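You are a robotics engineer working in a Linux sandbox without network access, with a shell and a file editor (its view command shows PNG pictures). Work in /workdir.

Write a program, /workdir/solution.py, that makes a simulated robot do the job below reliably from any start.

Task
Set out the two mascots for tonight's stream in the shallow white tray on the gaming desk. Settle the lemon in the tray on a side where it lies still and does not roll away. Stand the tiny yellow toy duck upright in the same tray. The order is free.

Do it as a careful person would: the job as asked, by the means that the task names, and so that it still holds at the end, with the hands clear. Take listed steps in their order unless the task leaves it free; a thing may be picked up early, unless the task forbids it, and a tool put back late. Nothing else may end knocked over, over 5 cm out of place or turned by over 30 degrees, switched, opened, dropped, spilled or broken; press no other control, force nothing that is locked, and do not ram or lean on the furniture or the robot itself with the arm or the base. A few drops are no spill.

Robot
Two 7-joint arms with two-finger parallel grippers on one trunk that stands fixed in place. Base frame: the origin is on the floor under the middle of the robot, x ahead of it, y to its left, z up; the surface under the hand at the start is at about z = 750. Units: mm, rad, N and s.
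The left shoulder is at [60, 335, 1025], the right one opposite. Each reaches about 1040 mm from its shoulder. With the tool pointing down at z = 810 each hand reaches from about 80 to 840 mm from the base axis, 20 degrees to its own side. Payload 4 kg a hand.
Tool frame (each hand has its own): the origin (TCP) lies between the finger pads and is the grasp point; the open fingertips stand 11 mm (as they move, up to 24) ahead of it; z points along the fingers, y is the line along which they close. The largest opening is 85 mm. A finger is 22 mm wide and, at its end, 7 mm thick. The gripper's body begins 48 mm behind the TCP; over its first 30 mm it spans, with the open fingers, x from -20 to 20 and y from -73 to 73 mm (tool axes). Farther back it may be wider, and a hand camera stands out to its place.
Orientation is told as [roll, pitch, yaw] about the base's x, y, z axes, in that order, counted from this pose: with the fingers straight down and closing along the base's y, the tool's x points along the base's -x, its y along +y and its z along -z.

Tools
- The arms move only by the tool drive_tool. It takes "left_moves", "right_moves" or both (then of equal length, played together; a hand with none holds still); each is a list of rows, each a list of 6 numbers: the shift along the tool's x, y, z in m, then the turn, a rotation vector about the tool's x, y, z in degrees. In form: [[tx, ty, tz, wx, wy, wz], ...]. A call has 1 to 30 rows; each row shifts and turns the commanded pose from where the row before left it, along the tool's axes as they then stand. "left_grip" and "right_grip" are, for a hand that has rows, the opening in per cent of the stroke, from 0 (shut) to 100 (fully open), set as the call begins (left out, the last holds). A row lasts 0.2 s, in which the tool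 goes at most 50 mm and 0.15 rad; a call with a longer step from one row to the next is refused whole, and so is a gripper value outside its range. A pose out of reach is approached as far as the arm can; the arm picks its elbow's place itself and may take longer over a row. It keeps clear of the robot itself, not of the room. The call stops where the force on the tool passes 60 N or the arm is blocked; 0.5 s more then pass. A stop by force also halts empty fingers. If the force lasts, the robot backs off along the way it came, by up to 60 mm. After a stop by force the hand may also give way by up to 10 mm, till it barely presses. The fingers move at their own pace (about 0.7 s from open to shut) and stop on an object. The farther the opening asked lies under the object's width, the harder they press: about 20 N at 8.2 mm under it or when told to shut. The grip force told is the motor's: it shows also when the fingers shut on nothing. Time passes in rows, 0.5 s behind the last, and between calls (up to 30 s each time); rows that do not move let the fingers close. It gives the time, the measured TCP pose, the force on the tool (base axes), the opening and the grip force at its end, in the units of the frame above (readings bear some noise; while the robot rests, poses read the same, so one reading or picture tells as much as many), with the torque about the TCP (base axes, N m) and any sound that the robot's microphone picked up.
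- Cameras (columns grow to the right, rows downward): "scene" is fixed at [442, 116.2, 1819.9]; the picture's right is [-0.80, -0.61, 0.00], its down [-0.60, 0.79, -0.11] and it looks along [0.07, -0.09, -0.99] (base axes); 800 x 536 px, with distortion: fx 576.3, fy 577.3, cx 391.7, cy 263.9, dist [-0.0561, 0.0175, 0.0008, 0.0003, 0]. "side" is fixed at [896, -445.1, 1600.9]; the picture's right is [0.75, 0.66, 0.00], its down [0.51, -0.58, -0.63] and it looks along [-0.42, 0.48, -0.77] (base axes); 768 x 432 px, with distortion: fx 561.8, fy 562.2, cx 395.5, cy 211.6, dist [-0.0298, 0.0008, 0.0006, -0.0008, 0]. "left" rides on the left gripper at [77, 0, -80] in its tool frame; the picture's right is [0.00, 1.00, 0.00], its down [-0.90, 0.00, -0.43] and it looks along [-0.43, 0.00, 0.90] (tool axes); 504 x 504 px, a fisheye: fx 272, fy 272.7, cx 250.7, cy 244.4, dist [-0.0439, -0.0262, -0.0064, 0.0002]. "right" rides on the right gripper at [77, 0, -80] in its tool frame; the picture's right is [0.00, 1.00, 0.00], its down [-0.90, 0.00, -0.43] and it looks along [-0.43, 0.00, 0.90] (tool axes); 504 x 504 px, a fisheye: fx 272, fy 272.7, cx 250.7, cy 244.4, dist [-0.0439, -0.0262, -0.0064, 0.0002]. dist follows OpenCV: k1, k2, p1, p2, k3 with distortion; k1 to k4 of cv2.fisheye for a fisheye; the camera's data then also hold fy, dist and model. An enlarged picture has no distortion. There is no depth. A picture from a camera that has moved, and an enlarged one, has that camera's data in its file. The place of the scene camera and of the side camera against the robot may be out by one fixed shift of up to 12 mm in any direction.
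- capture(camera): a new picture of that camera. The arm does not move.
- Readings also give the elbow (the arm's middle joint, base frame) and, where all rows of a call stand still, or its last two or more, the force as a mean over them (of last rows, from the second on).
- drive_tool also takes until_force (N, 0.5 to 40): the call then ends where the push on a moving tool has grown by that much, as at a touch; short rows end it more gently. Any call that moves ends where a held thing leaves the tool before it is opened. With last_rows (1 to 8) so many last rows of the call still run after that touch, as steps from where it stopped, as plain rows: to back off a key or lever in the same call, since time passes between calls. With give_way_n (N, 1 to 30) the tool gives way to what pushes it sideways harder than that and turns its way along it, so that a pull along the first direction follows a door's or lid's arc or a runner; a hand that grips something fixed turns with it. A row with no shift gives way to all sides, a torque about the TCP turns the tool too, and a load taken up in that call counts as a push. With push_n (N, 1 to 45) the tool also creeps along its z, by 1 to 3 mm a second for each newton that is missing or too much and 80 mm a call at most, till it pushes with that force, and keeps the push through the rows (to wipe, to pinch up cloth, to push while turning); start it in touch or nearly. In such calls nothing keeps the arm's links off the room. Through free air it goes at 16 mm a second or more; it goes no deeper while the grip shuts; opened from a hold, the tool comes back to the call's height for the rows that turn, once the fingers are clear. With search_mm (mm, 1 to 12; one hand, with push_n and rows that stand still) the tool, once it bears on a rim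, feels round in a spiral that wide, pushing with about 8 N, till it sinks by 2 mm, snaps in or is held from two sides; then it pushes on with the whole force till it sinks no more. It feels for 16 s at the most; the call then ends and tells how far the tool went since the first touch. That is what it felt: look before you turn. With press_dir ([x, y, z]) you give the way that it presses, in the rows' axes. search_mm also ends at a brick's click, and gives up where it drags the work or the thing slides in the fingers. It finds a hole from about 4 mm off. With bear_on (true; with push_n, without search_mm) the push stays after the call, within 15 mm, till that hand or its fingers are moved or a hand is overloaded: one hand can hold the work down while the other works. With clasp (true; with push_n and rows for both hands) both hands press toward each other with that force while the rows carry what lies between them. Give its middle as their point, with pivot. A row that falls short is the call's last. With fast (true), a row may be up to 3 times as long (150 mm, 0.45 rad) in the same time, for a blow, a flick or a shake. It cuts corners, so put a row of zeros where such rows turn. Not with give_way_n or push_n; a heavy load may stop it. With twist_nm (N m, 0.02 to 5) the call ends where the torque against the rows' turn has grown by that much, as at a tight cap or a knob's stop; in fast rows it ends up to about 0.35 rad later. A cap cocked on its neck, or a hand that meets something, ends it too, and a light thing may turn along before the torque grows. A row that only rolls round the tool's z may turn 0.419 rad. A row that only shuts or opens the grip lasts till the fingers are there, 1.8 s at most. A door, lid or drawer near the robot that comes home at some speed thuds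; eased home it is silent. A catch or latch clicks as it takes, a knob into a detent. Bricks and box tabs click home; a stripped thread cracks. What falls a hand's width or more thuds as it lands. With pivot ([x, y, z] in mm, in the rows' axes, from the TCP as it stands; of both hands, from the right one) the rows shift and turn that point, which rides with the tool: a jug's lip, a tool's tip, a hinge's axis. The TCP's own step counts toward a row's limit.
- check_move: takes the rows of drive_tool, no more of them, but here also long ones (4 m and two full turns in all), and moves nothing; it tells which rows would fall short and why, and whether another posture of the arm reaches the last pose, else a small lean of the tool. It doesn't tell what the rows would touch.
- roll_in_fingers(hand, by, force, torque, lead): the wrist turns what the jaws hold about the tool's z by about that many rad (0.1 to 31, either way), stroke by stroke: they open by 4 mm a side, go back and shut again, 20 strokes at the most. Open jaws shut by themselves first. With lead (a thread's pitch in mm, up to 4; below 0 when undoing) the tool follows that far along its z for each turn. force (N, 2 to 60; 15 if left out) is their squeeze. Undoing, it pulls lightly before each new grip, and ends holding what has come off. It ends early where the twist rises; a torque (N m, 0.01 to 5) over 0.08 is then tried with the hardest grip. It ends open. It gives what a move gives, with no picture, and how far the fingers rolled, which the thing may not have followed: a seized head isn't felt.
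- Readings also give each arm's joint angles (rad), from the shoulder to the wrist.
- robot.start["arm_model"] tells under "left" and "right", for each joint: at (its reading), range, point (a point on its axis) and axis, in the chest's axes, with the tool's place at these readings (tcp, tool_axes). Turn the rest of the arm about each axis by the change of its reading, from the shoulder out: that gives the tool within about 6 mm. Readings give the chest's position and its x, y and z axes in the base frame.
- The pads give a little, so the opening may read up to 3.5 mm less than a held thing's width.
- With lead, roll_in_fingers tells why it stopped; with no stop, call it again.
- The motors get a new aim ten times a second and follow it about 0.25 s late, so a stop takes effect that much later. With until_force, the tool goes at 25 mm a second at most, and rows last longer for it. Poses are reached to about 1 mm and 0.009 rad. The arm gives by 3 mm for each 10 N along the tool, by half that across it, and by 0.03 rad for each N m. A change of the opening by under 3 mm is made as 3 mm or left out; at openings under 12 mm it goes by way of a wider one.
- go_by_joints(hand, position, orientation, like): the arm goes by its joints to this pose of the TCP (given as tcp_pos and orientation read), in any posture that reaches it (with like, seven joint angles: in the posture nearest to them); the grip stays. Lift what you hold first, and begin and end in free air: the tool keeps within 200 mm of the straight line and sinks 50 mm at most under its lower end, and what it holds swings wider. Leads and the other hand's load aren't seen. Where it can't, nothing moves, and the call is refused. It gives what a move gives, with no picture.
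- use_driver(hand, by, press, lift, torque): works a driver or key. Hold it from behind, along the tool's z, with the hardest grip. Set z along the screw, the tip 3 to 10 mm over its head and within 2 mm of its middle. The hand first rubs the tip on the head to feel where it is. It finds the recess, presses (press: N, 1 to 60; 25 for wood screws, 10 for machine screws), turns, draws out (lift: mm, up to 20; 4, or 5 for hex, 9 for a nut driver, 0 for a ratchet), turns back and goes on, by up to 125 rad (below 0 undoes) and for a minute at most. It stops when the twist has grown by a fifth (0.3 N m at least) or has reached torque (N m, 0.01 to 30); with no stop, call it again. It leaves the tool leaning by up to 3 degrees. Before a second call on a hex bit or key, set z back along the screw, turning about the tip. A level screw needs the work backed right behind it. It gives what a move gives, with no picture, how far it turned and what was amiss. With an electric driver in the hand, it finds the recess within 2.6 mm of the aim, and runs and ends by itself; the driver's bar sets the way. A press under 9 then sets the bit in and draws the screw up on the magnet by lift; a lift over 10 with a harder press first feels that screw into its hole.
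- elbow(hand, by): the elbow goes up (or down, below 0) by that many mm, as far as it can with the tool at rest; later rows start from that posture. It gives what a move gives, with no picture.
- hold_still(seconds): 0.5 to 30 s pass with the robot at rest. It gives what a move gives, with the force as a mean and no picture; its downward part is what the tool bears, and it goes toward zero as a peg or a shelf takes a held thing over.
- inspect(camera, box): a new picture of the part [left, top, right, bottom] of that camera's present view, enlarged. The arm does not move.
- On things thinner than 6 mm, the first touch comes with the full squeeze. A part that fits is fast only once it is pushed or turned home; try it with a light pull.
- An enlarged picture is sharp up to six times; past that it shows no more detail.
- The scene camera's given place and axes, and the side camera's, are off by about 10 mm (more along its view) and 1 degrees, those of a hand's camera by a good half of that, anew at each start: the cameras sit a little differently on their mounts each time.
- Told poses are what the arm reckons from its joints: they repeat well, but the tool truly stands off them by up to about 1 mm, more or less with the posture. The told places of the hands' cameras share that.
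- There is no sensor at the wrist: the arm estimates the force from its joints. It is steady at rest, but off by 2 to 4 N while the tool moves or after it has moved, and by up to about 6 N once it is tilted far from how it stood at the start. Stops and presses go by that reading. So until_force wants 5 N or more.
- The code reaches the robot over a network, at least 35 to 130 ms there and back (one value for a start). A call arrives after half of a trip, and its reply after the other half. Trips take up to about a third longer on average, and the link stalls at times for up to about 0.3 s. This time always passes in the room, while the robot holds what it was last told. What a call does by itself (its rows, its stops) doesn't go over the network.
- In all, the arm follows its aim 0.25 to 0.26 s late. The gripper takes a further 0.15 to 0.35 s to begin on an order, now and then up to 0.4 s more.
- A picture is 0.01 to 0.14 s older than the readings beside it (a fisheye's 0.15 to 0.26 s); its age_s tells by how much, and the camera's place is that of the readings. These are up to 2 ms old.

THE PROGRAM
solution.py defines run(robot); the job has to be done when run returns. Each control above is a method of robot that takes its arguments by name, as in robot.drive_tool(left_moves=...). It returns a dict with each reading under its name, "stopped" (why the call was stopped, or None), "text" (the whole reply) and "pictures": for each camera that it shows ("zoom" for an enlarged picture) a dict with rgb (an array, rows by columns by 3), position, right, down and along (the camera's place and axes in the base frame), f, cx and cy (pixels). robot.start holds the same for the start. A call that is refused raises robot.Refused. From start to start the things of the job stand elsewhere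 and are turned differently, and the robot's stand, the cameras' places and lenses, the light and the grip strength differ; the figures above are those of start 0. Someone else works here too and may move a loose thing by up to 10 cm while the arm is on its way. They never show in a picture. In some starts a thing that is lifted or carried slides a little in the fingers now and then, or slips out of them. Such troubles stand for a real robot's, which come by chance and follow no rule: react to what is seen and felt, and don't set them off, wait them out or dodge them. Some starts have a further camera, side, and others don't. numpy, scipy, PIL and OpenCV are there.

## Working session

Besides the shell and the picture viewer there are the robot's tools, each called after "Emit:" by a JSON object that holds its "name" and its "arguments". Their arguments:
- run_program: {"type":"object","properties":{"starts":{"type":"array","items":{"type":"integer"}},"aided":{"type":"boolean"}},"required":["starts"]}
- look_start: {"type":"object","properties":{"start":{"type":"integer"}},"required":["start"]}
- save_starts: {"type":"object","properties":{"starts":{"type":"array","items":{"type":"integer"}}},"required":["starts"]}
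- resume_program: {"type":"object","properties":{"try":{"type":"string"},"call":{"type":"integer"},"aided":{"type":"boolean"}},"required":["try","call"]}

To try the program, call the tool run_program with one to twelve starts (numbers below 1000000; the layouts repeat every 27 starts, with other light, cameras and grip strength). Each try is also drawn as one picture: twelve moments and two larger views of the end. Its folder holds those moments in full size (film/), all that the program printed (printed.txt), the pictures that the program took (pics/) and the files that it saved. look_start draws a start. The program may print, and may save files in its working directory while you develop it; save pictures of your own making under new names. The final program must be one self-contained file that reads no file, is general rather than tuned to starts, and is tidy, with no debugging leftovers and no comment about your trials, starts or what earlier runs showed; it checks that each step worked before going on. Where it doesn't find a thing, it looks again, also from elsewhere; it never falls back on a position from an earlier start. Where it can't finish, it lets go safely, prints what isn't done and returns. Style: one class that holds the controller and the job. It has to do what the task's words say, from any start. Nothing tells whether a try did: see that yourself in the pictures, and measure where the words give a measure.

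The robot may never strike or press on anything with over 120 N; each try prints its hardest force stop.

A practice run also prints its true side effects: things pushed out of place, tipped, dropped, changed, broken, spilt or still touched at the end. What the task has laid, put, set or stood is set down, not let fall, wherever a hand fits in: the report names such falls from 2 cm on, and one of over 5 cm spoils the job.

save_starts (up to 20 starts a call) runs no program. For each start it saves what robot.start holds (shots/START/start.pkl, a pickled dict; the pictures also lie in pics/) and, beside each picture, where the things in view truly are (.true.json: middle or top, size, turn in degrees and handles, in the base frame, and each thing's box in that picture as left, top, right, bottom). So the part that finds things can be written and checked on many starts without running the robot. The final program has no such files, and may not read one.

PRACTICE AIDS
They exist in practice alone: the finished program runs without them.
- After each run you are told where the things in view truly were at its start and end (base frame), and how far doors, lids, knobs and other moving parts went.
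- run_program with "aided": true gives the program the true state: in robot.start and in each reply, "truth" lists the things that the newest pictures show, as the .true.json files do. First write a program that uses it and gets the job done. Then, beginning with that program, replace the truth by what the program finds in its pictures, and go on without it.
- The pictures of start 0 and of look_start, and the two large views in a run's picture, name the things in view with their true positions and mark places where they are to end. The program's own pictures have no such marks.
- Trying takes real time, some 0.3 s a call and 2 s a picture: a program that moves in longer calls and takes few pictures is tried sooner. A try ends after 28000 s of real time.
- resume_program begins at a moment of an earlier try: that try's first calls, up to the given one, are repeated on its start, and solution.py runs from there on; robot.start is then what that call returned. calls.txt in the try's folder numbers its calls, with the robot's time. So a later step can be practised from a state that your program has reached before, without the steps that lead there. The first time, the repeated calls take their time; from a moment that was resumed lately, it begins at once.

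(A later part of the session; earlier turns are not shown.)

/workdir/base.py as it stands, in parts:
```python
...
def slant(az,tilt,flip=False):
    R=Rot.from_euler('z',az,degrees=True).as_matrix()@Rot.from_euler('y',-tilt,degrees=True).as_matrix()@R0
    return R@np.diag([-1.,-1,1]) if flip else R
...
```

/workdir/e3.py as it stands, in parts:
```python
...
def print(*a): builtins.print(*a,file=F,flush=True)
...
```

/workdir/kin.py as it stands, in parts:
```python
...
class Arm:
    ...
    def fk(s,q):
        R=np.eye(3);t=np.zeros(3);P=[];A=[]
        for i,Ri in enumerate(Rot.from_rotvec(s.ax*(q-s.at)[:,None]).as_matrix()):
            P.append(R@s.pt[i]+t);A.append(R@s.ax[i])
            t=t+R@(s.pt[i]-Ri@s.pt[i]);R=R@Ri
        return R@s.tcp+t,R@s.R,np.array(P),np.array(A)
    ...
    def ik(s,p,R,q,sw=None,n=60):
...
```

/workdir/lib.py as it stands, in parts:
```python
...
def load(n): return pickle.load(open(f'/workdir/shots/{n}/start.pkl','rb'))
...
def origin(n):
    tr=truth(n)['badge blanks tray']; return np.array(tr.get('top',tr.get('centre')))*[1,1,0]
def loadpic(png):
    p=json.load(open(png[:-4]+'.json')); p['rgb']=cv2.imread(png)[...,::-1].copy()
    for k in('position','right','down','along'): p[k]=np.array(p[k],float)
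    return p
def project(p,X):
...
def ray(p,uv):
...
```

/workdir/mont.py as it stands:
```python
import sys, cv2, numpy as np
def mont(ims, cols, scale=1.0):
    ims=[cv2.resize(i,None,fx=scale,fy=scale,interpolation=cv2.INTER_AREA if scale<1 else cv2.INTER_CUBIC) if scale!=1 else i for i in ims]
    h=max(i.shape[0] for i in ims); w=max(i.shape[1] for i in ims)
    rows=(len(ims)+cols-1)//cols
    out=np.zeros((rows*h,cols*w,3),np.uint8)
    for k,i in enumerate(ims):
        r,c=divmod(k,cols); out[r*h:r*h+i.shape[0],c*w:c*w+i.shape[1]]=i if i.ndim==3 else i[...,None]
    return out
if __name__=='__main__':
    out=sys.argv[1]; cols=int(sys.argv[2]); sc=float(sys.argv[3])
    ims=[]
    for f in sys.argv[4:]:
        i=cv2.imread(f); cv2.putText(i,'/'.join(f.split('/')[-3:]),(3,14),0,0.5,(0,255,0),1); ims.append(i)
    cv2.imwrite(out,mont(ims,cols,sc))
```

View /workdir/v/a.png

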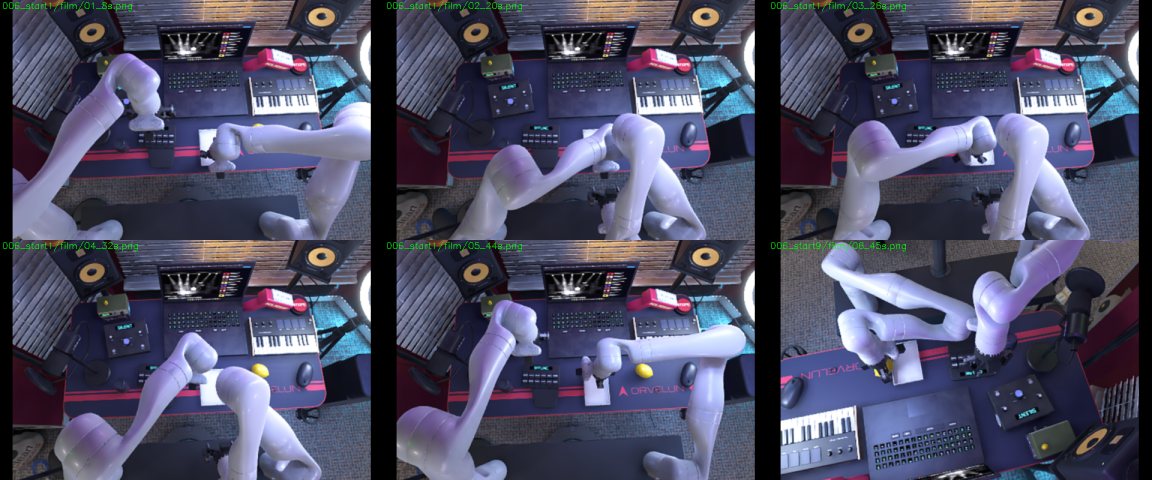

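```bash
cd /workdir; python3 - <<'E'
import pickle,cv2,numpy as np
from mont import mont
ims=[]
for n in (2,4):
    L=pickle.load(open(f'runs/006_start{n}/log.pkl','rb'))
    c=[l for l in L if l['tag'] in('cal','calz')]
    ims+=[l['pic']['rgb'][...,::-1].copy() for l in (c[0],c[1],c[7],c[11])]
for n in (1,6):
    L=pickle.load(open(f'runs/006_start{n}/log.pkl','rb'))
    ims+=[l['pic']['rgb'][...,::-1].copy() for l in L if l['tag'] in('gripped','carry2') and l['pic'].get('model')!='fisheye']
cv2.imwrite('v/a.png',mont(ims,4,0.8))
E
```

```text
(no output)
```

View /workdir/v/a.png

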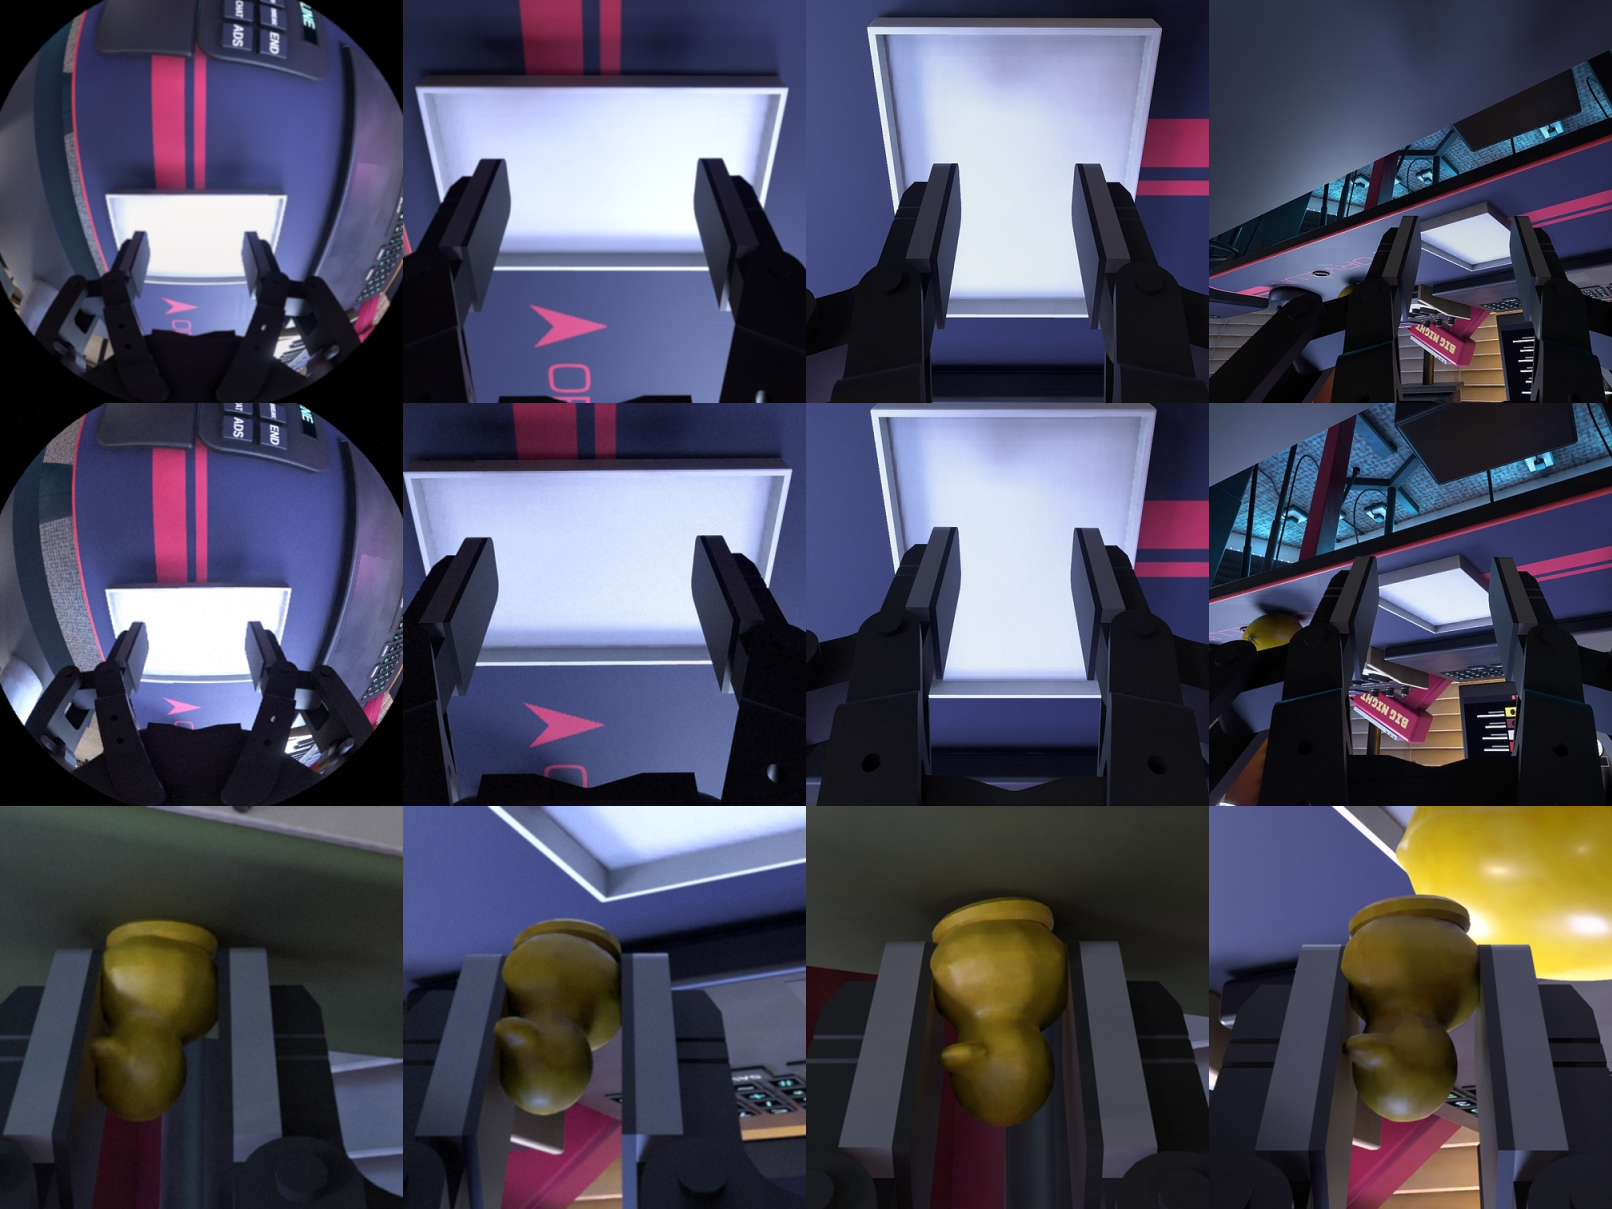

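```bash
cd /workdir; cat > cal.py <<'E'
import pickle,cv2,numpy as np
from lib import *
from scipy.spatial.transform import Rotation as Rot
from scipy.optimize import least_squares
from scipy.ndimage import map_coordinates
np.set_printoptions(precision=2,suppress=True,linewidth=200)
def fixed(p,R,m):
    q=dict(p); q['position']=p['position']+R@m[:3]; M=Rot.from_rotvec(R@np.radians(m[3:6])).as_matrix()
    for k in('right','down','along'): q[k]=M@p[k]
    return q
def tip(w): return 11+np.sqrt(57.5**2-(w/2-5.5)**2)-44
def finger_edges(w,g=(0,0,7)):
    z=tip(w)+g[0];E=[]
    for s in(1,-1):
        a,b=s*(w/2+g[1]),s*(w/2+g[1]+g[2])
        E+=[([11,a,z],[11,b,z]),([11,a,z],[-11,a,z]),([-11,a,z],[-11,a,z-20]),([11,b,z],[11,b,z-6])]
    return np.array(E,float)
def edgepts(img,p,E,inside,rng,sign,n=12):
    out=[]
    for k,(a,b) in enumerate(E):
        t=np.linspace(.12,.88,n)[:,None]; uv=project(p,a+(b-a)*t); d=uv[-1]-uv[0]; nn=np.array([-d[1],d[0]])/np.linalg.norm(d)
        if nn@(uv.mean(0)-project(p,inside[k]))<0: nn=-nn
        s=np.arange(-rng,rng+.1,.25)
        for u in uv:
            P=u+s[:,None]*nn
            if P.min()<2 or P.max()>501: continue
            v=map_coordinates(img,[P[:,1],P[:,0]],order=1); g=sign*(v[8:]-v[:-8]); i=g.argmax()
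            if g[i]>25 and 0<i<len(g)-1:
                j=np.arange(max(0,i-6),min(len(g),i+7)); ww=np.maximum(g[j]-g[i]*.5,0); out.append((k,*(u+nn*(s[j+4]@ww/ww.sum()))))
    return np.array(out).reshape(-1,3)
def lined(p,E,pts):
    d=ray(p,pts[:,1:]); e=E[pts[:,0].astype(int)]; n=np.cross(e[:,0]-p['position'],e[:,1]-p['position']); n/=np.linalg.norm(n,axis=1)[:,None]
    return (n*d).sum(1)*p['f']
if __name__=='__main__':
  from scipy.signal import fftconvolve
  for n in(1,2,4,5,6,7,8,9):
    L=pickle.load(open(f'runs/006_start{n}/log.pkl','rb')); O=origin(n)
    C=O+np.array([[80,55,762],[-80,55,762],[-80,-55,762],[80,-55,762]]); TE=np.array([(C[i],C[(i+1)%4]) for i in range(4)],float)
    for h in('right','left'):
        V=[l for l in L if l['tag']=='calz' and l['cam']==h][:2]
        l=V[0]; p0,R=l['pose'][h]; g=cv2.GaussianBlur(l['pic']['rgb'].astype(np.float32).mean(2),(0,0),1)
        best=None
        E=finger_edges(l['w'][h]); X=(E[:,0,None]+(E[:,1]-E[:,0])[:,None]*np.linspace(.1,.9,6)[None,:,None])
        G=np.hypot(cv2.Sobel(g,-1,1,0),cv2.Sobel(g,-1,0,1))*(cv2.erode(g,np.ones((7,7)))<90); G=cv2.GaussianBlur(np.minimum(G,300),(0,0),2)
        M=np.stack(np.meshgrid(*[np.arange(-15,15.1,1)]*3),-1).reshape(-1,3)
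        uv=project(l['pic'],p0+(X.reshape(1,-1,3)-M[:,None])@R.T).round().astype(int).clip(0,503)
        m=M[G[uv[...,1],uv[...,0]].sum(1).argmax()]
        x=np.r_[m,0,0,0,0,0,7.]
        for rng,trng in((6,14),(4,6),(3,3)):
            D=[]
            for l in V:
                p0,R=l['pose'][h]; q=fixed(l['pic'],R,x); g=cv2.GaussianBlur(l['pic']['rgb'].astype(np.float32).mean(2),(0,0),.7); w=l['w'][h]
                E=p0+finger_edges(w,x[6:])@R.T; ins=[p0+R@[0,s*(w/2+3.5),tip(w)-15] for s in(1,1,1,1,-1,-1,-1,-1)]
                D.append((l,edgepts(g,q,E,ins,rng,1),edgepts(g,q,TE,[O+[0,0,762]]*4,trng,-1,30)))
            def res(x):
                r=[]
                for l,f,t in D:
                    p0,R=l['pose'][h]; q=fixed(l['pic'],R,x); r+=[lined(q,p0+finger_edges(l['w'][h],x[6:])@R.T,f),0.3*lined(q,TE,t)]
                return np.concatenate(r)
            s=least_squares(res,x,loss='cauchy',f_scale=.4); x=s.x
        print(n,h,x,np.median(abs(s.fun)).round(2),[l['w'][h] for l in V])
E
python3 cal.py
```

```text
1 right [ 0.54 -2.11  3.92  0.44  0.45 -0.04 -3.62 -0.15  6.27] 0.12 [59.3, 34.3]
1 left [ 5.05  8.06 -3.15 -0.31  0.42  0.24 -3.11  0.16  6.45] 0.21 [34.3, 42.4]
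2 right [ 8.21  0.67 -7.84 -0.65 -0.22 -0.23 -3.45  0.16  6.39] 0.18 [59.3, 34.6]
2 left [ 3.84 -3.27  2.67 -0.58 -0.2  -0.59 -3.69 -0.08  6.58] 0.15 [33.4, 42.9]
4 right [-2.51  3.37 -7.1  -0.15  0.2   0.52 -2.84 -0.11  6.72] 0.14 [59.2, 34.4]
4 left [-3.03  0.5  -6.64  0.38  0.25 -0.16 -4.6  -0.28  6.61] 0.16 [34.4, 42.4]
5 right [ 5.87  0.6  -2.59  0.3   1.13  0.09 -2.71  0.52  6.67] 0.12 [59.1, 34.3]
5 left [-3.92  0.39 -0.7   0.11 -0.71  0.14 -2.95 -0.12  7.18] 0.1 [33.9, 43.0]
6 right [-1.12 -0.42  9.99 -0.51 -1.14  0.13 -0.44  0.17  6.43] 0.09 [59.2, 34.4]
6 left [-1.78 -0.12  7.82 -0.27 -0.49  0.   -1.94 -0.02  6.64] 0.12 [34.0, 42.8]
7 right [ 3.17  5.31 -3.1   0.06 -0.24 -0.13 -3.75  0.19  6.34] 0.09 [59.1, 34.3]
7 left [-0.47  4.07 -0.37  0.1  -0.11  0.02 -3.49 -0.23  7.16] 0.24 [34.3, 42.4]
8 right [ 6.51  8.87 -3.23 -0.27 -1.16  0.1  -0.44  0.39  6.61] 0.09 [59.1, 34.4]
8 left [-0.05  5.25  1.8  -0.61 -0.27 -0.14 -3.43 -0.01  6.48] 0.09 [34.4, 42.3]
9 right [ -69.12 -120.55   43.31  -35.9    31.8   -27.19    0.      0.      7.  ] 0.08 [59.1, 34.3]
9 left [-12.86 -15.93 -16.15   5.59  -0.83  -2.68   0.     0.     7.  ] 0.01 [33.5, 42.9]
```

```bash
cd /workdir; python3 - <<'E'
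import pickle,cv2,numpy as np
from mont import mont
from cal import *
ims=[]
L=pickle.load(open(f'runs/006_start9/log.pkl','rb'))
c=[l for l in L if l['tag'] in('calz',)]
for l in c[:5]:
    h=l['cam'];p0,R=l['pose'][h]; i=l['pic']['rgb'][...,::-1].copy()
    for a,b in project(l['pic'],p0+finger_edges(l['w'][h])@R.T).astype(int): cv2.line(i,tuple(map(int,a)),tuple(map(int,b)),(0,0,255),1)
    ims.append(i); print(R.T@(l['pic']['position']-p0), l['pic']['age_s'])
cv2.imwrite('v/a.png',mont(ims,5,0.6))
for n in range(0,40,3):
    s=load(n)
    print(n,[ (np.diag([-1,1,-1])@(s['pictures'][h]['position']-s[h+'_tcp_pos'])).round(0) for h in('left','right')],end='; ')
E
```

```text
[ 77.04   1.16 -79.55] 0.167
[ 76.04   0.61 -80.05] 0.183
[ 76.09   0.28 -79.54] 0.182
[ 77.64   0.34 -80.77] 0.193
[ 77.64   0.34 -80.77] 0.173
0 [array([ 77.,  -1., -81.]), array([ 78.,   1., -80.])]; 3 [array([ 77.,  -1., -81.]), array([ 78.,   0., -80.])]; 6 [array([ 77.,   1., -81.]), array([ 76.,  -1., -80.])]; 9 [array([ 77.,   0., -81.]), array([ 76.,   1., -80.])]; 12 [array([ 77.,  -1., -81.]), array([ 78.,   1., -80.])]; 15 [array([ 78.,   1., -81.]), array([ 76.,   0., -80.])]; 18 [array([ 78.,   0., -81.]), array([ 76.,   1., -80.])]; 21 [array([ 76.,   0., -81.]), array([ 77.,  -1., -80.])]; 24 [array([ 76.,   1., -81.]), array([ 76.,  -1., -80.])]; 27 [array([ 77.,  -0., -81.]), array([ 78.,   0., -80.])]; 30 [array([ 77.,   1., -81.]), array([ 76.,  -1., -80.])]; 33 [array([ 77.,   1., -81.]), array([ 76.,  -0., -80.])]; 36 [array([ 77.,  -1., -81.]), array([ 78.,   0., -80.])]; 39 [array([ 77.,  -1., -80.]), array([ 78.,   0., -80.])]; 
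```

View /workdir/v/a.png

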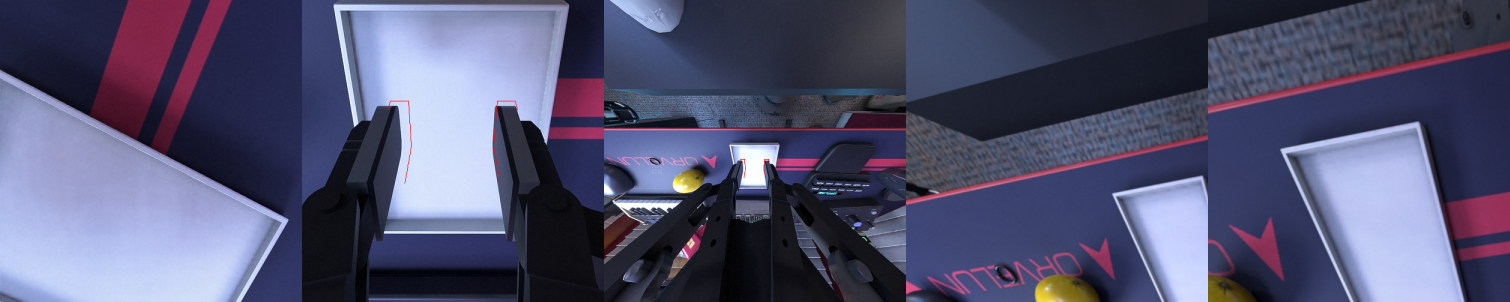

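```bash
cd /workdir; cat > cal2.py <<'E'
from cal import *
X0={(1,'right'):[0.54,-2.11,3.92,0.44,0.45,-0.04],(1,'left'):[5.05,8.06,-3.15,-0.31,0.42,0.24],(2,'right'):[8.21,0.67,-7.84,-0.65,-0.22,-0.23],(2,'left'):[3.84,-3.27,2.67,-0.58,-0.2,-0.59],
(4,'right'):[-2.51,3.37,-7.1,-0.15,0.2,0.52],(4,'left'):[-3.03,0.5,-6.64,0.38,0.25,-0.16],(5,'right'):[5.87,0.6,-2.59,0.3,1.13,0.09],(5,'left'):[-3.92,0.39,-0.7,0.11,-0.71,0.14],
(6,'right'):[-1.12,-0.42,9.99,-0.51,-1.14,0.13],(6,'left'):[-1.78,-0.12,7.82,-0.27,-0.49,0.],(7,'right'):[3.17,5.31,-3.1,0.06,-0.24,-0.13],(7,'left'):[-0.47,4.07,-0.37,0.1,-0.11,0.02],(8,'right'):[6.51,8.87,-3.23,-0.27,-1.16,0.1],(8,'left'):[-0.05,5.25,1.8,-0.61,-0.27,-0.14]}
K=list(X0); LL={n:pickle.load(open(f'runs/006_start{n}/log.pkl','rb')) for n in {k[0] for k in K}}; OO={n:origin(n) for n in LL}
def TE(O,g):
    C=O+np.array([[g[0],g[1],g[2]],[-g[0],g[1],g[2]],[-g[0],-g[1],g[2]],[g[0],-g[1],g[2]]]); return np.array([(C[i],C[(i+1)%4]) for i in range(4)],float)
def FE(w,g):
    E=finger_edges(w,g[:3]); E[...,0]*=g[3]/11; return E
x=np.r_[-3,0,6.5,11,80,55,762,np.concatenate([X0[k] for k in K])]
for rng in(4,3):
    D=[]
    for i,(n,h) in enumerate(K):
        for j,l in enumerate([l for l in LL[n] if l['tag']=='calz' and l['cam']==h]):
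            p0,R=l['pose'][h]; q=fixed(l['pic'],R,x[7+6*i:]); g=cv2.GaussianBlur(l['pic']['rgb'].astype(np.float32).mean(2),(0,0),.7); w=l['w'][h]
            ins=[p0+R@[0,s*(w/2+3.5),tip(w)-15] for s in(1,1,1,1,-1,-1,-1,-1)]
            f=edgepts(g,q,p0+FE(w,x)@R.T,ins,rng,1) if j<2 else np.zeros((0,3))
            D.append((i,n,h,l,f,edgepts(g,q,TE(OO[n],x[4:]),[OO[n]+[0,0,762]]*4,rng,-1,30)))
    def res(x):
        r=[]
        for i,n,h,l,f,t in D:
            p0,R=l['pose'][h]; q=fixed(l['pic'],R,x[7+6*i:]); r+=[lined(q,p0+FE(l['w'][h],x)@R.T,f),0.3*lined(q,TE(OO[n],x[4:]),t)]
        return np.concatenate(r)
    s=least_squares(res,x,loss='cauchy',f_scale=.4,max_nfev=25,x_scale='jac'); x=s.x
    print(x[:7],np.median(abs(s.fun)))
print(x[7:].reshape(-1,6),x[7:].reshape(-1,6).mean(0))
pickle.dump({k:x[7+6*i:13+6*i] for i,k in enumerate(K)},open('mounts.pkl','wb'))
E
python3 cal2.py
```

```text
[ -1.8   -0.18   6.99  10.25  80.    54.85 761.24] 0.1601652849143307
[ -1.71  -0.1    7.19  10.06  80.29  55.03 761.52] 0.15318311869419618
[[ 1.32 -2.24  3.51  0.42  0.42 -0.06]
 [ 4.59  7.78 -2.81 -0.33  0.52  0.19]
 [ 8.2   0.87 -8.07 -0.7  -0.11 -0.07]
 [ 4.4  -3.41  1.99 -0.53 -0.06 -0.68]
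 [-3.28  4.07 -7.46  0.01  0.48  0.67]
 [-2.25  0.83 -6.45  0.44  0.2  -0.1 ]
 [ 5.76 -1.11 -3.03  0.03  1.3  -0.28]
 [-4.25  0.53 -1.63  0.14 -0.41  0.1 ]
 [-1.54 -0.63  9.52 -0.63 -0.88  0.08]
 [-1.82 -0.1   7.34 -0.19 -0.29 -0.07]
 [ 2.92  5.44 -3.92  0.06  0.01 -0.05]
 [-0.34  3.47 -0.61 -0.02 -0.02 -0.08]
 [ 5.02  9.25 -3.67 -0.52 -0.83  0.62]
 [ 0.05  4.97  1.64 -0.63 -0.18 -0.22]] [ 1.34  2.12 -0.98 -0.18  0.01  0.  ]
```

```bash
cd /workdir; cat > duck.py <<'E'
from cal import *
from mont import mont
def gap(shape,R,t,o,d):
    a=((o-t)@R-shape[:,None,:3])/shape[:,None,3:]; b=(d@R)/shape[:,None,3:]
    v=a-b*((a*b).sum(-1)/(b*b).sum(-1))[...,None]; r=np.linalg.norm(v,axis=-1)+1e-9
    return ((r-1)*r/np.linalg.norm(v/shape[:,None,3:],axis=-1)).min(0)
def seg(rgb):
    f=cv2.GaussianBlur(rgb.astype(np.float32),(0,0),1.2); c=np.minimum(f[...,0],f[...,1])-f[...,2]
    m=(c>0.3*np.percentile(c,99)).astype(np.uint8); m=cv2.morphologyEx(m,cv2.MORPH_OPEN,np.ones((3,3)))
    cs=cv2.findContours(m,cv2.RETR_EXTERNAL,cv2.CHAIN_APPROX_NONE)[0]
    return max(cs,key=cv2.contourArea)[:,0].astype(float)
def SH(g):
    return np.array([[0,0,0,g[0],g[1],g[2]],[g[3],0,g[4],g[5],g[5],g[5]],[g[6],0,g[7],g[8],g[9],g[10]],[g[11],0,-g[15]+.5,g[12],g[13],.7],[g[11],0,-g[15]+g[14],g[12],g[13],.7]])
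if __name__=='__main__':
    M=pickle.load(open('mounts.pkl','rb')); D=[]
    for n in(1,2,4,5,6,7,8):
        for l in pickle.load(open(f'runs/006_start{n}/log.pkl','rb')):
            if l['tag'] in('near','near2') and l['pic'].get('model')!='fisheye':
                D.append((n,l,fixed(l['pic'],l['pose']['left'][1],M[n,'left'])))
    D+=[(3,l,l['pic']) for l in pickle.load(open('runs/003_start3/log.pkl','rb')) if l['tag']=='duck']
    D=[(n,l,p,seg(p['rgb'])) for n,l,p in D]; D=[d for d in D if d[3].min()>3 and d[3].max()<max(d[2]['rgb'].shape)-4]
    rays=[ray(p,c[::6]) for n,l,p,c in D]
    def pose(l,g,e):
        t=l['T']['toy duck']; R=Rot.from_euler('z',t['yaw']-90+e[3],degrees=True).as_matrix(); return R,np.array(t['centre'])+R@[-2.2,0,g[15]-13]+e[:3]
    g=np.array([10.5,9,7.8,4.5,10.3,6.2,11,10.3,4,2,1.8,0,7.9,7,1.5,9.5]);x=np.r_[g,np.zeros(4*len(D))]
    for i,(n,l,p,c) in enumerate(D):
        R,t=pose(l,g,np.zeros(4)); d=rays[i].mean(0); d/=np.linalg.norm(d); v=t+[0,0,4]-p['position']; x[16+4*i:19+4*i]=d*(v@d)-v
    def res(x):
        r=[]
        for i,(n,l,p,c) in enumerate(D):
            e=x[16+4*i:20+4*i]; r+=[gap(SH(x),*pose(l,x,e),p['position'],rays[i]),e[:3]*(0.1 if n!=3 else .005),e[3:]*.1]
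        return np.concatenate(r+[[3*(x[15]+x[4]+x[5]-26)]])
    s=least_squares(res,x,loss='soft_l1',f_scale=.15); x=s.x
    print(SH(x),x[15],np.std(s.fun)); 
    for d,e in zip(D,x[16:].reshape(-1,4)): print(d[0],d[1]['tag'],d[1]['cam'],(d[1]['pose']['left'][1].T@e[:3]),e[3].round(1))
    ims=[]
    for i,(n,l,p,c) in enumerate(D):
        G=np.stack(np.meshgrid(np.arange(p['rgb'].shape[1]),np.arange(p['rgb'].shape[0])),-1)
        m=(gap(SH(x),*pose(l,x,x[16+4*i:20+4*i]),p['position'],ray(p,G.reshape(-1,2)))<0).reshape(G.shape[:2]).astype(np.uint8)
        im=p['rgb'][...,::-1].copy(); cv2.drawContours(im,cv2.findContours(m,0,1)[0],-1,(0,0,255),1); u,v=c.mean(0).astype(int); ims.append(im[max(0,v-150):v+150,max(0,u-130):u+130])
    cv2.imwrite('v/a.png',mont(ims[::2]+ims[-4::2],6))
E
python3 duck.py
```

```text
[[ 0.    0.    0.   10.51  8.61  7.79]
 [ 4.03  0.   12.03  6.21  6.21  6.21]
 [ 8.57  0.   11.    5.98  2.97  1.73]
 [-0.02  0.   -7.3   7.91  7.9   0.7 ]
 [-0.02  0.   -6.11  7.91  7.9   0.7 ]] 7.800119042759953 0.09187134245660364
1 near left [-0.21 -0.15 -0.86] 0.2
1 near2 left [ 0.02 -0.42 -1.37] 0.1
2 near left [-0.21 -0.36  0.02] 0.9
2 near2 left [ 0.03 -0.86 -0.3 ] 0.7
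4 near left [ 0.6  -1.13 -1.15] 0.7
4 near2 left [ 0.8  -0.21 -1.97] 0.7
5 near left [ 0.82  1.13 -2.07] -0.1
5 near2 left [ 1.82  1.49 -1.71] -0.5
6 near left [-0.34 -0.68 -0.77] 0.6
6 near2 left [ 0.04 -0.97 -1.53] 0.8
7 near2 left [ 1.92  1.09 -2.82] 0.6
8 near left [ 0.   -0.78 -0.62] 0.5
8 near2 left [-0.07 -1.23 -0.62] 0.1
3 duck scene [-8.7   6.93 -6.8 ] -0.4
3 duck side [-7.5  -1.94 -5.51] -0.8
3 duck left [-7.48 -1.7  -2.96] 1.1
3 duck left [-7.31 -0.98 -3.08] 1.2
3 duck left [-7.4  -1.58 -2.52] 1.4
3 duck left [-6.49 -1.59 -3.63] 0.5
3 duck left [-6.89 -0.19 -2.23] 2.0
```

View /workdir/v/a.png

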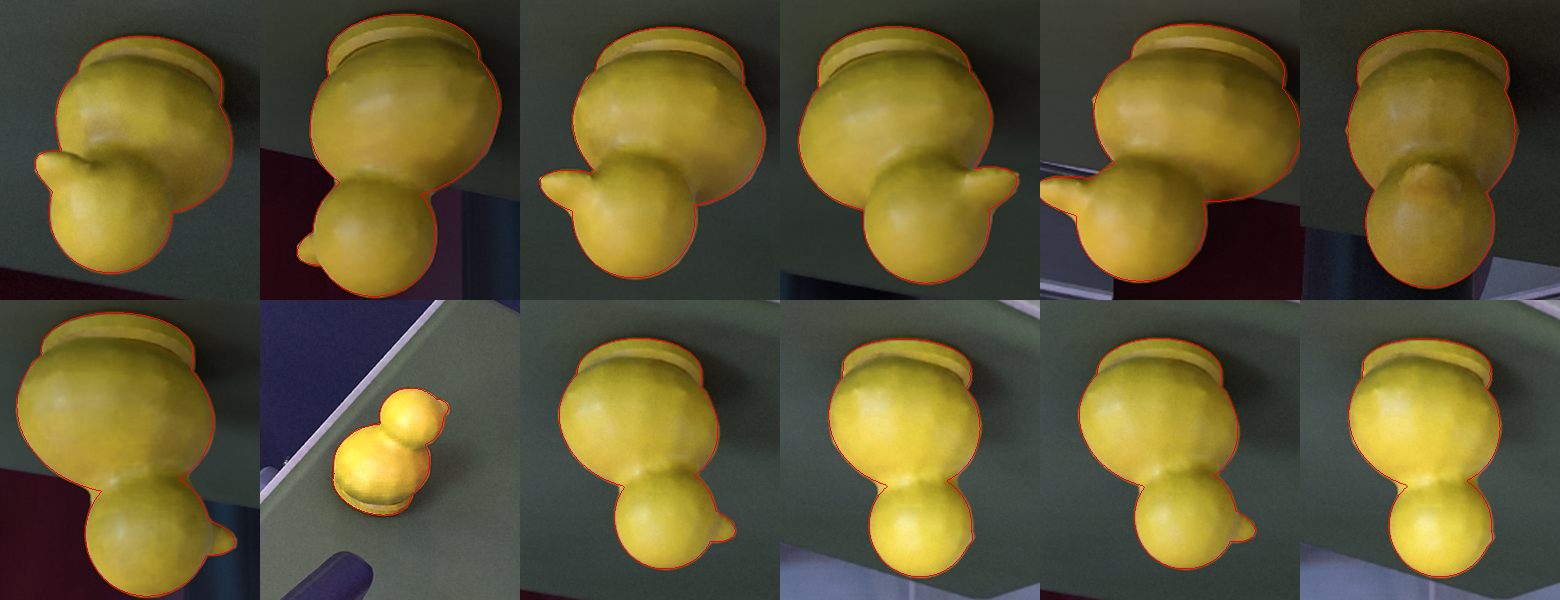

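```bash
cd /workdir; python3 - <<'E'
import pickle,cv2,numpy as np
from mont import mont
ims=[]
def S(rgb):
    f=cv2.GaussianBlur(rgb.astype(np.float32),(0,0),1.5); return (np.minimum(f[...,0],f[...,1])-f[...,2])/(f[...,:2].max(-1)+15)
for n,tags in ((1,('gripped','carry2')),(6,('gripped',)),(5,('gripped','carry2')),(9,('gripped',)),(7,('gripped','end')),(8,('gripped','end')),(2,('gripped','end'))):
    L=pickle.load(open(f'runs/006_start{n}/log.pkl','rb'))
    for l in L:
        if l['tag'] in tags and l['pic'].get('model')!='fisheye':
            i=l['pic']['rgb']; s=S(i); im=(255*(i[...,::-1]/255.)**.6).astype(np.uint8).copy()
            for th,c in((.25,(255,0,0)),(.4,(0,0,255))):
                cv2.drawContours(im,cv2.findContours((s>th).astype(np.uint8),1,1)[0],-1,c,1)
            ims.append(im[60:460,80:430])
cv2.imwrite('v/a.png',mont(ims,6,0.9))
E
```

```text
(no output)
```

View /workdir/v/a.png

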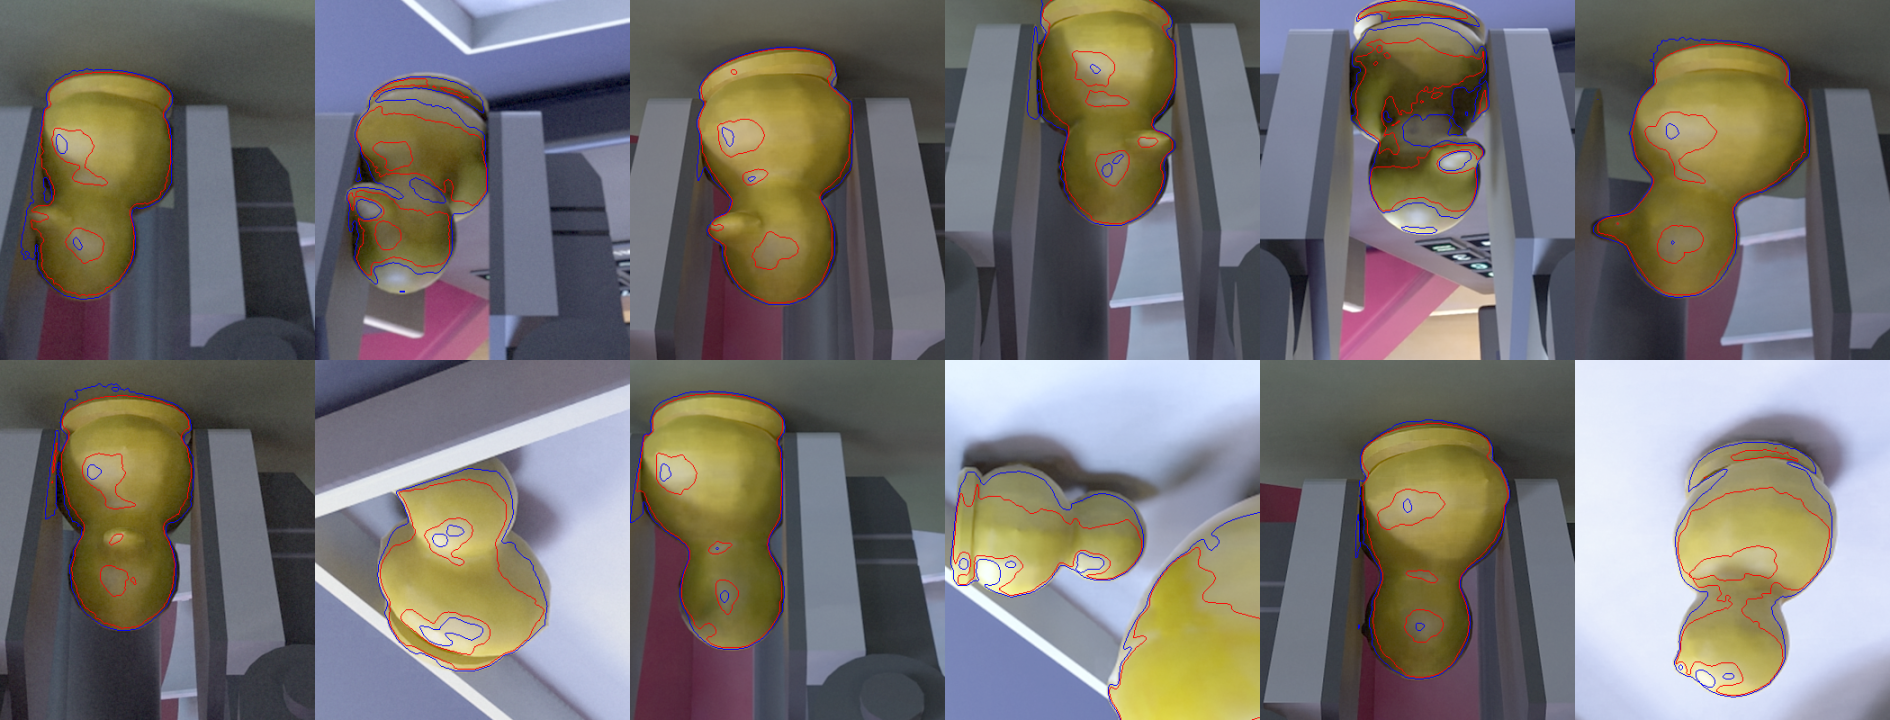

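```bash
cd /workdir
python3 - <<'E'
from lib import *
from kin import *
from base import slant
np.set_printoptions(precision=2,suppress=True,linewidth=200)
s=load(3);a=Arm(s,'left')
for O in ([290,-160,0],[390,-210,0],[390,-110,0],[340,-110,0]):
  O=np.array(O);print('O',O)
  for sw in(15,30):
    q0,ok=a.ik(O+[-40,0,780],slant(-40,35),[1.1,0.82,-0.47,2.08,1.9,0.73,0.71],np.radians(sw));print(' place sw',sw,q0,ok,(a.fk(q0)[2][[3,5]]).round().ravel())
    for az in(-30,-50,-70,-90):
        q=q0.copy();q[6]-=np.pi
        q,ok=a.ik(O+[-30,0,775],slant(az,55,True),q,np.radians(sw));print('     az',az,q,ok,(a.fk(q)[2][[3,5]]).round().ravel())
E
```

```text
O [ 290 -160    0]
 place sw 15 [ 1.18  0.79 -0.35  2.08  1.9   0.65  0.67] True [ 179.   58. 1323.  114.  -46. 1034.]
     az -30 [ 1.41  0.99 -0.28  2.11  2.01  1.15 -2.96] True [ 120.  -16. 1256.   40.  -33.  953.]
     az -50 [ 1.23  1.   -0.28  2.32  2.55  1.22 -3.02] True [ 182.   -2. 1253.   97.   34.  953.]
     az -70 [ 0.94  1.02 -0.27  2.39  3.12  1.19 -2.87] True [ 275.   46. 1248.  173.   78.  953.]
     az -90 [ 0.66  1.   -0.28  2.29  3.7   0.91 -2.82] True [ 343.  120. 1255.  260.   93.  953.]
 place sw 30 [ 0.96  0.89 -0.68  2.07  1.9   0.89  0.78] True [ 251.   68. 1293.  114.  -46. 1034.]
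     az -30 [ 1.22  1.08 -0.57  2.1   2.04  1.37 -2.84] True [ 194.  -14. 1226.   40.  -33.  953.]
     az -50 [ 1.03  1.09 -0.55  2.31  2.52  1.37 -2.79] True [ 257.   15. 1223.   97.   34.  953.]
     az -70 [ 0.73  1.1  -0.54  2.38  3.03  1.21 -2.59] True [ 342.   84. 1218.  173.   78.  953.]
     az -90 [ 0.45  1.08 -0.56  2.28  3.53  0.8  -2.51] True [ 396.  174. 1225.  260.   93.  953.]
O [ 390 -210    0]
 place sw 15 [ 1.    0.86 -0.33  1.83  1.78  0.51  1.03] True [ 234.   66. 1302.  214.  -96. 1034.]
     az -30 [ 1.18  1.01 -0.28  1.92  2.14  1.01 -2.75] True [ 201.    3. 1249.  140.  -83.  953.]
     az -50 [ 0.98  0.99 -0.29  2.09  2.71  0.97 -2.84] True [ 259.   40. 1256.  197.  -16.  953.]
     az -70 [ 0.75  0.99 -0.29  2.09  3.29  0.83 -2.87] True [ 322.   95. 1256.  273.   28.  953.]
     az -90 [ 0.56  1.01 -0.28  1.95  4.02  0.65 -3.14] True [ 364.  145. 1250.  360.   44.  952.]
 place sw 30 [ 0.81  0.95 -0.64  1.82  1.83  0.74  1.12] True [ 298.   88. 1274.  214.  -96. 1034.]
     az -30 [ 0.99  1.1  -0.57  1.92  2.18  1.21 -2.61] True [ 268.   21. 1220.  140.  -83.  953.]
     az -50 [ 0.79  1.08 -0.57  2.08  2.64  1.08 -2.57] True [ 325.   72. 1226.  197.  -16.  953.]
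     az -70 [ 0.55  1.08 -0.57  2.09  3.13  0.82 -2.52] True [ 378.  142. 1226.  273.   28.  953.]
     az -90 [ 0.38  1.09 -0.57  1.94  3.85  0.47 -2.82] True [ 409.  199. 1221.  360.   44.  953.]
O [ 390 -110    0]
 place sw 15 [ 0.87  0.77 -0.36  2.14  2.2   0.57  0.64] True [ 253.  110. 1327.  214.    4. 1034.]
     az -30 [ 1.11  0.99 -0.28  2.24  2.33  1.18 -3.01] True [ 223.   18. 1256.  140.   17.  953.]
     az -50 [ 0.85  1.01 -0.27  2.37  2.89  1.22 -2.94] True [ 299.   66. 1250.  197.   84.  953.]
     az -70 [ 0.55  1.   -0.27  2.33  3.46  1.03 -2.8 ] True [ 366.  151. 1252.  273.  128.  953.]
     az -90 [ 0.34  0.99 -0.28  2.15  4.12  0.75 -3.  ] True [ 392.  217. 1257.  360.  144.  953.]
 place sw 30 [ 0.65  0.88 -0.68  2.14  2.1   0.78  0.86] True [ 320.  140. 1296.  214.    4. 1034.]
     az -30 [ 0.9   1.08 -0.56  2.23  2.32  1.37 -2.83] True [ 294.   43. 1226.  140.   17.  953.]
     az -50 [ 0.65  1.1  -0.55  2.37  2.83  1.3  -2.67] True [ 361.  110. 1219.  197.   84.  953.]
     az -70 [ 0.34  1.09 -0.55  2.33  3.32  0.97 -2.5 ] True [ 412.  212. 1222.  273.  128.  953.]
     az -90 [ 0.15  1.08 -0.57  2.14  3.97  0.55 -2.74] True [ 426.  283. 1227.  360.  143.  953.]
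O [ 340 -110    0]
 place sw 15 [ 1.    0.76 -0.36  2.2   2.15  0.64  0.55] True [ 221.   90. 1331.  164.    4. 1034.]
     az -30 [ 1.26  1.   -0.28  2.27  2.21  1.21 -3.07] True [ 173.   -3. 1255.   90.   17.  953.]
     az -50 [ 1.02  1.03 -0.26  2.44  2.76  1.32 -3.02] True [ 252.   26. 1243.  147.   84.  953.]
     az -70 [ 0.68  1.03 -0.26  2.44  3.34  1.19 -2.79] True [ 343.  107. 1243.  223.  128.  953.]
     az -90 [ 0.43  1.   -0.28  2.28  3.93  0.85 -2.84] True [ 383.  189. 1255.  310.  143.  953.]
 place sw 30 [ 0.78  0.87 -0.69  2.2   2.06  0.86  0.74] True [ 293.  112. 1299.  164.    4. 1034.]
     az -30 [ 1.06  1.08 -0.56  2.26  2.2   1.42 -2.92] True [ 247.   11. 1225.   90.   17.  953.]
     az -50 [ 0.82  1.11 -0.54  2.43  2.71  1.43 -2.77] True [ 321.   59. 1213.  147.   84.  953.]
     az -70 [ 0.48  1.12 -0.53  2.43  3.23  1.16 -2.51] True [ 397.  161. 1213.  223.  128.  953.]
     az -90 [ 0.22  1.08 -0.56  2.27  3.76  0.68 -2.55] True [ 422.  254. 1225.  310.  143.  953.]
```

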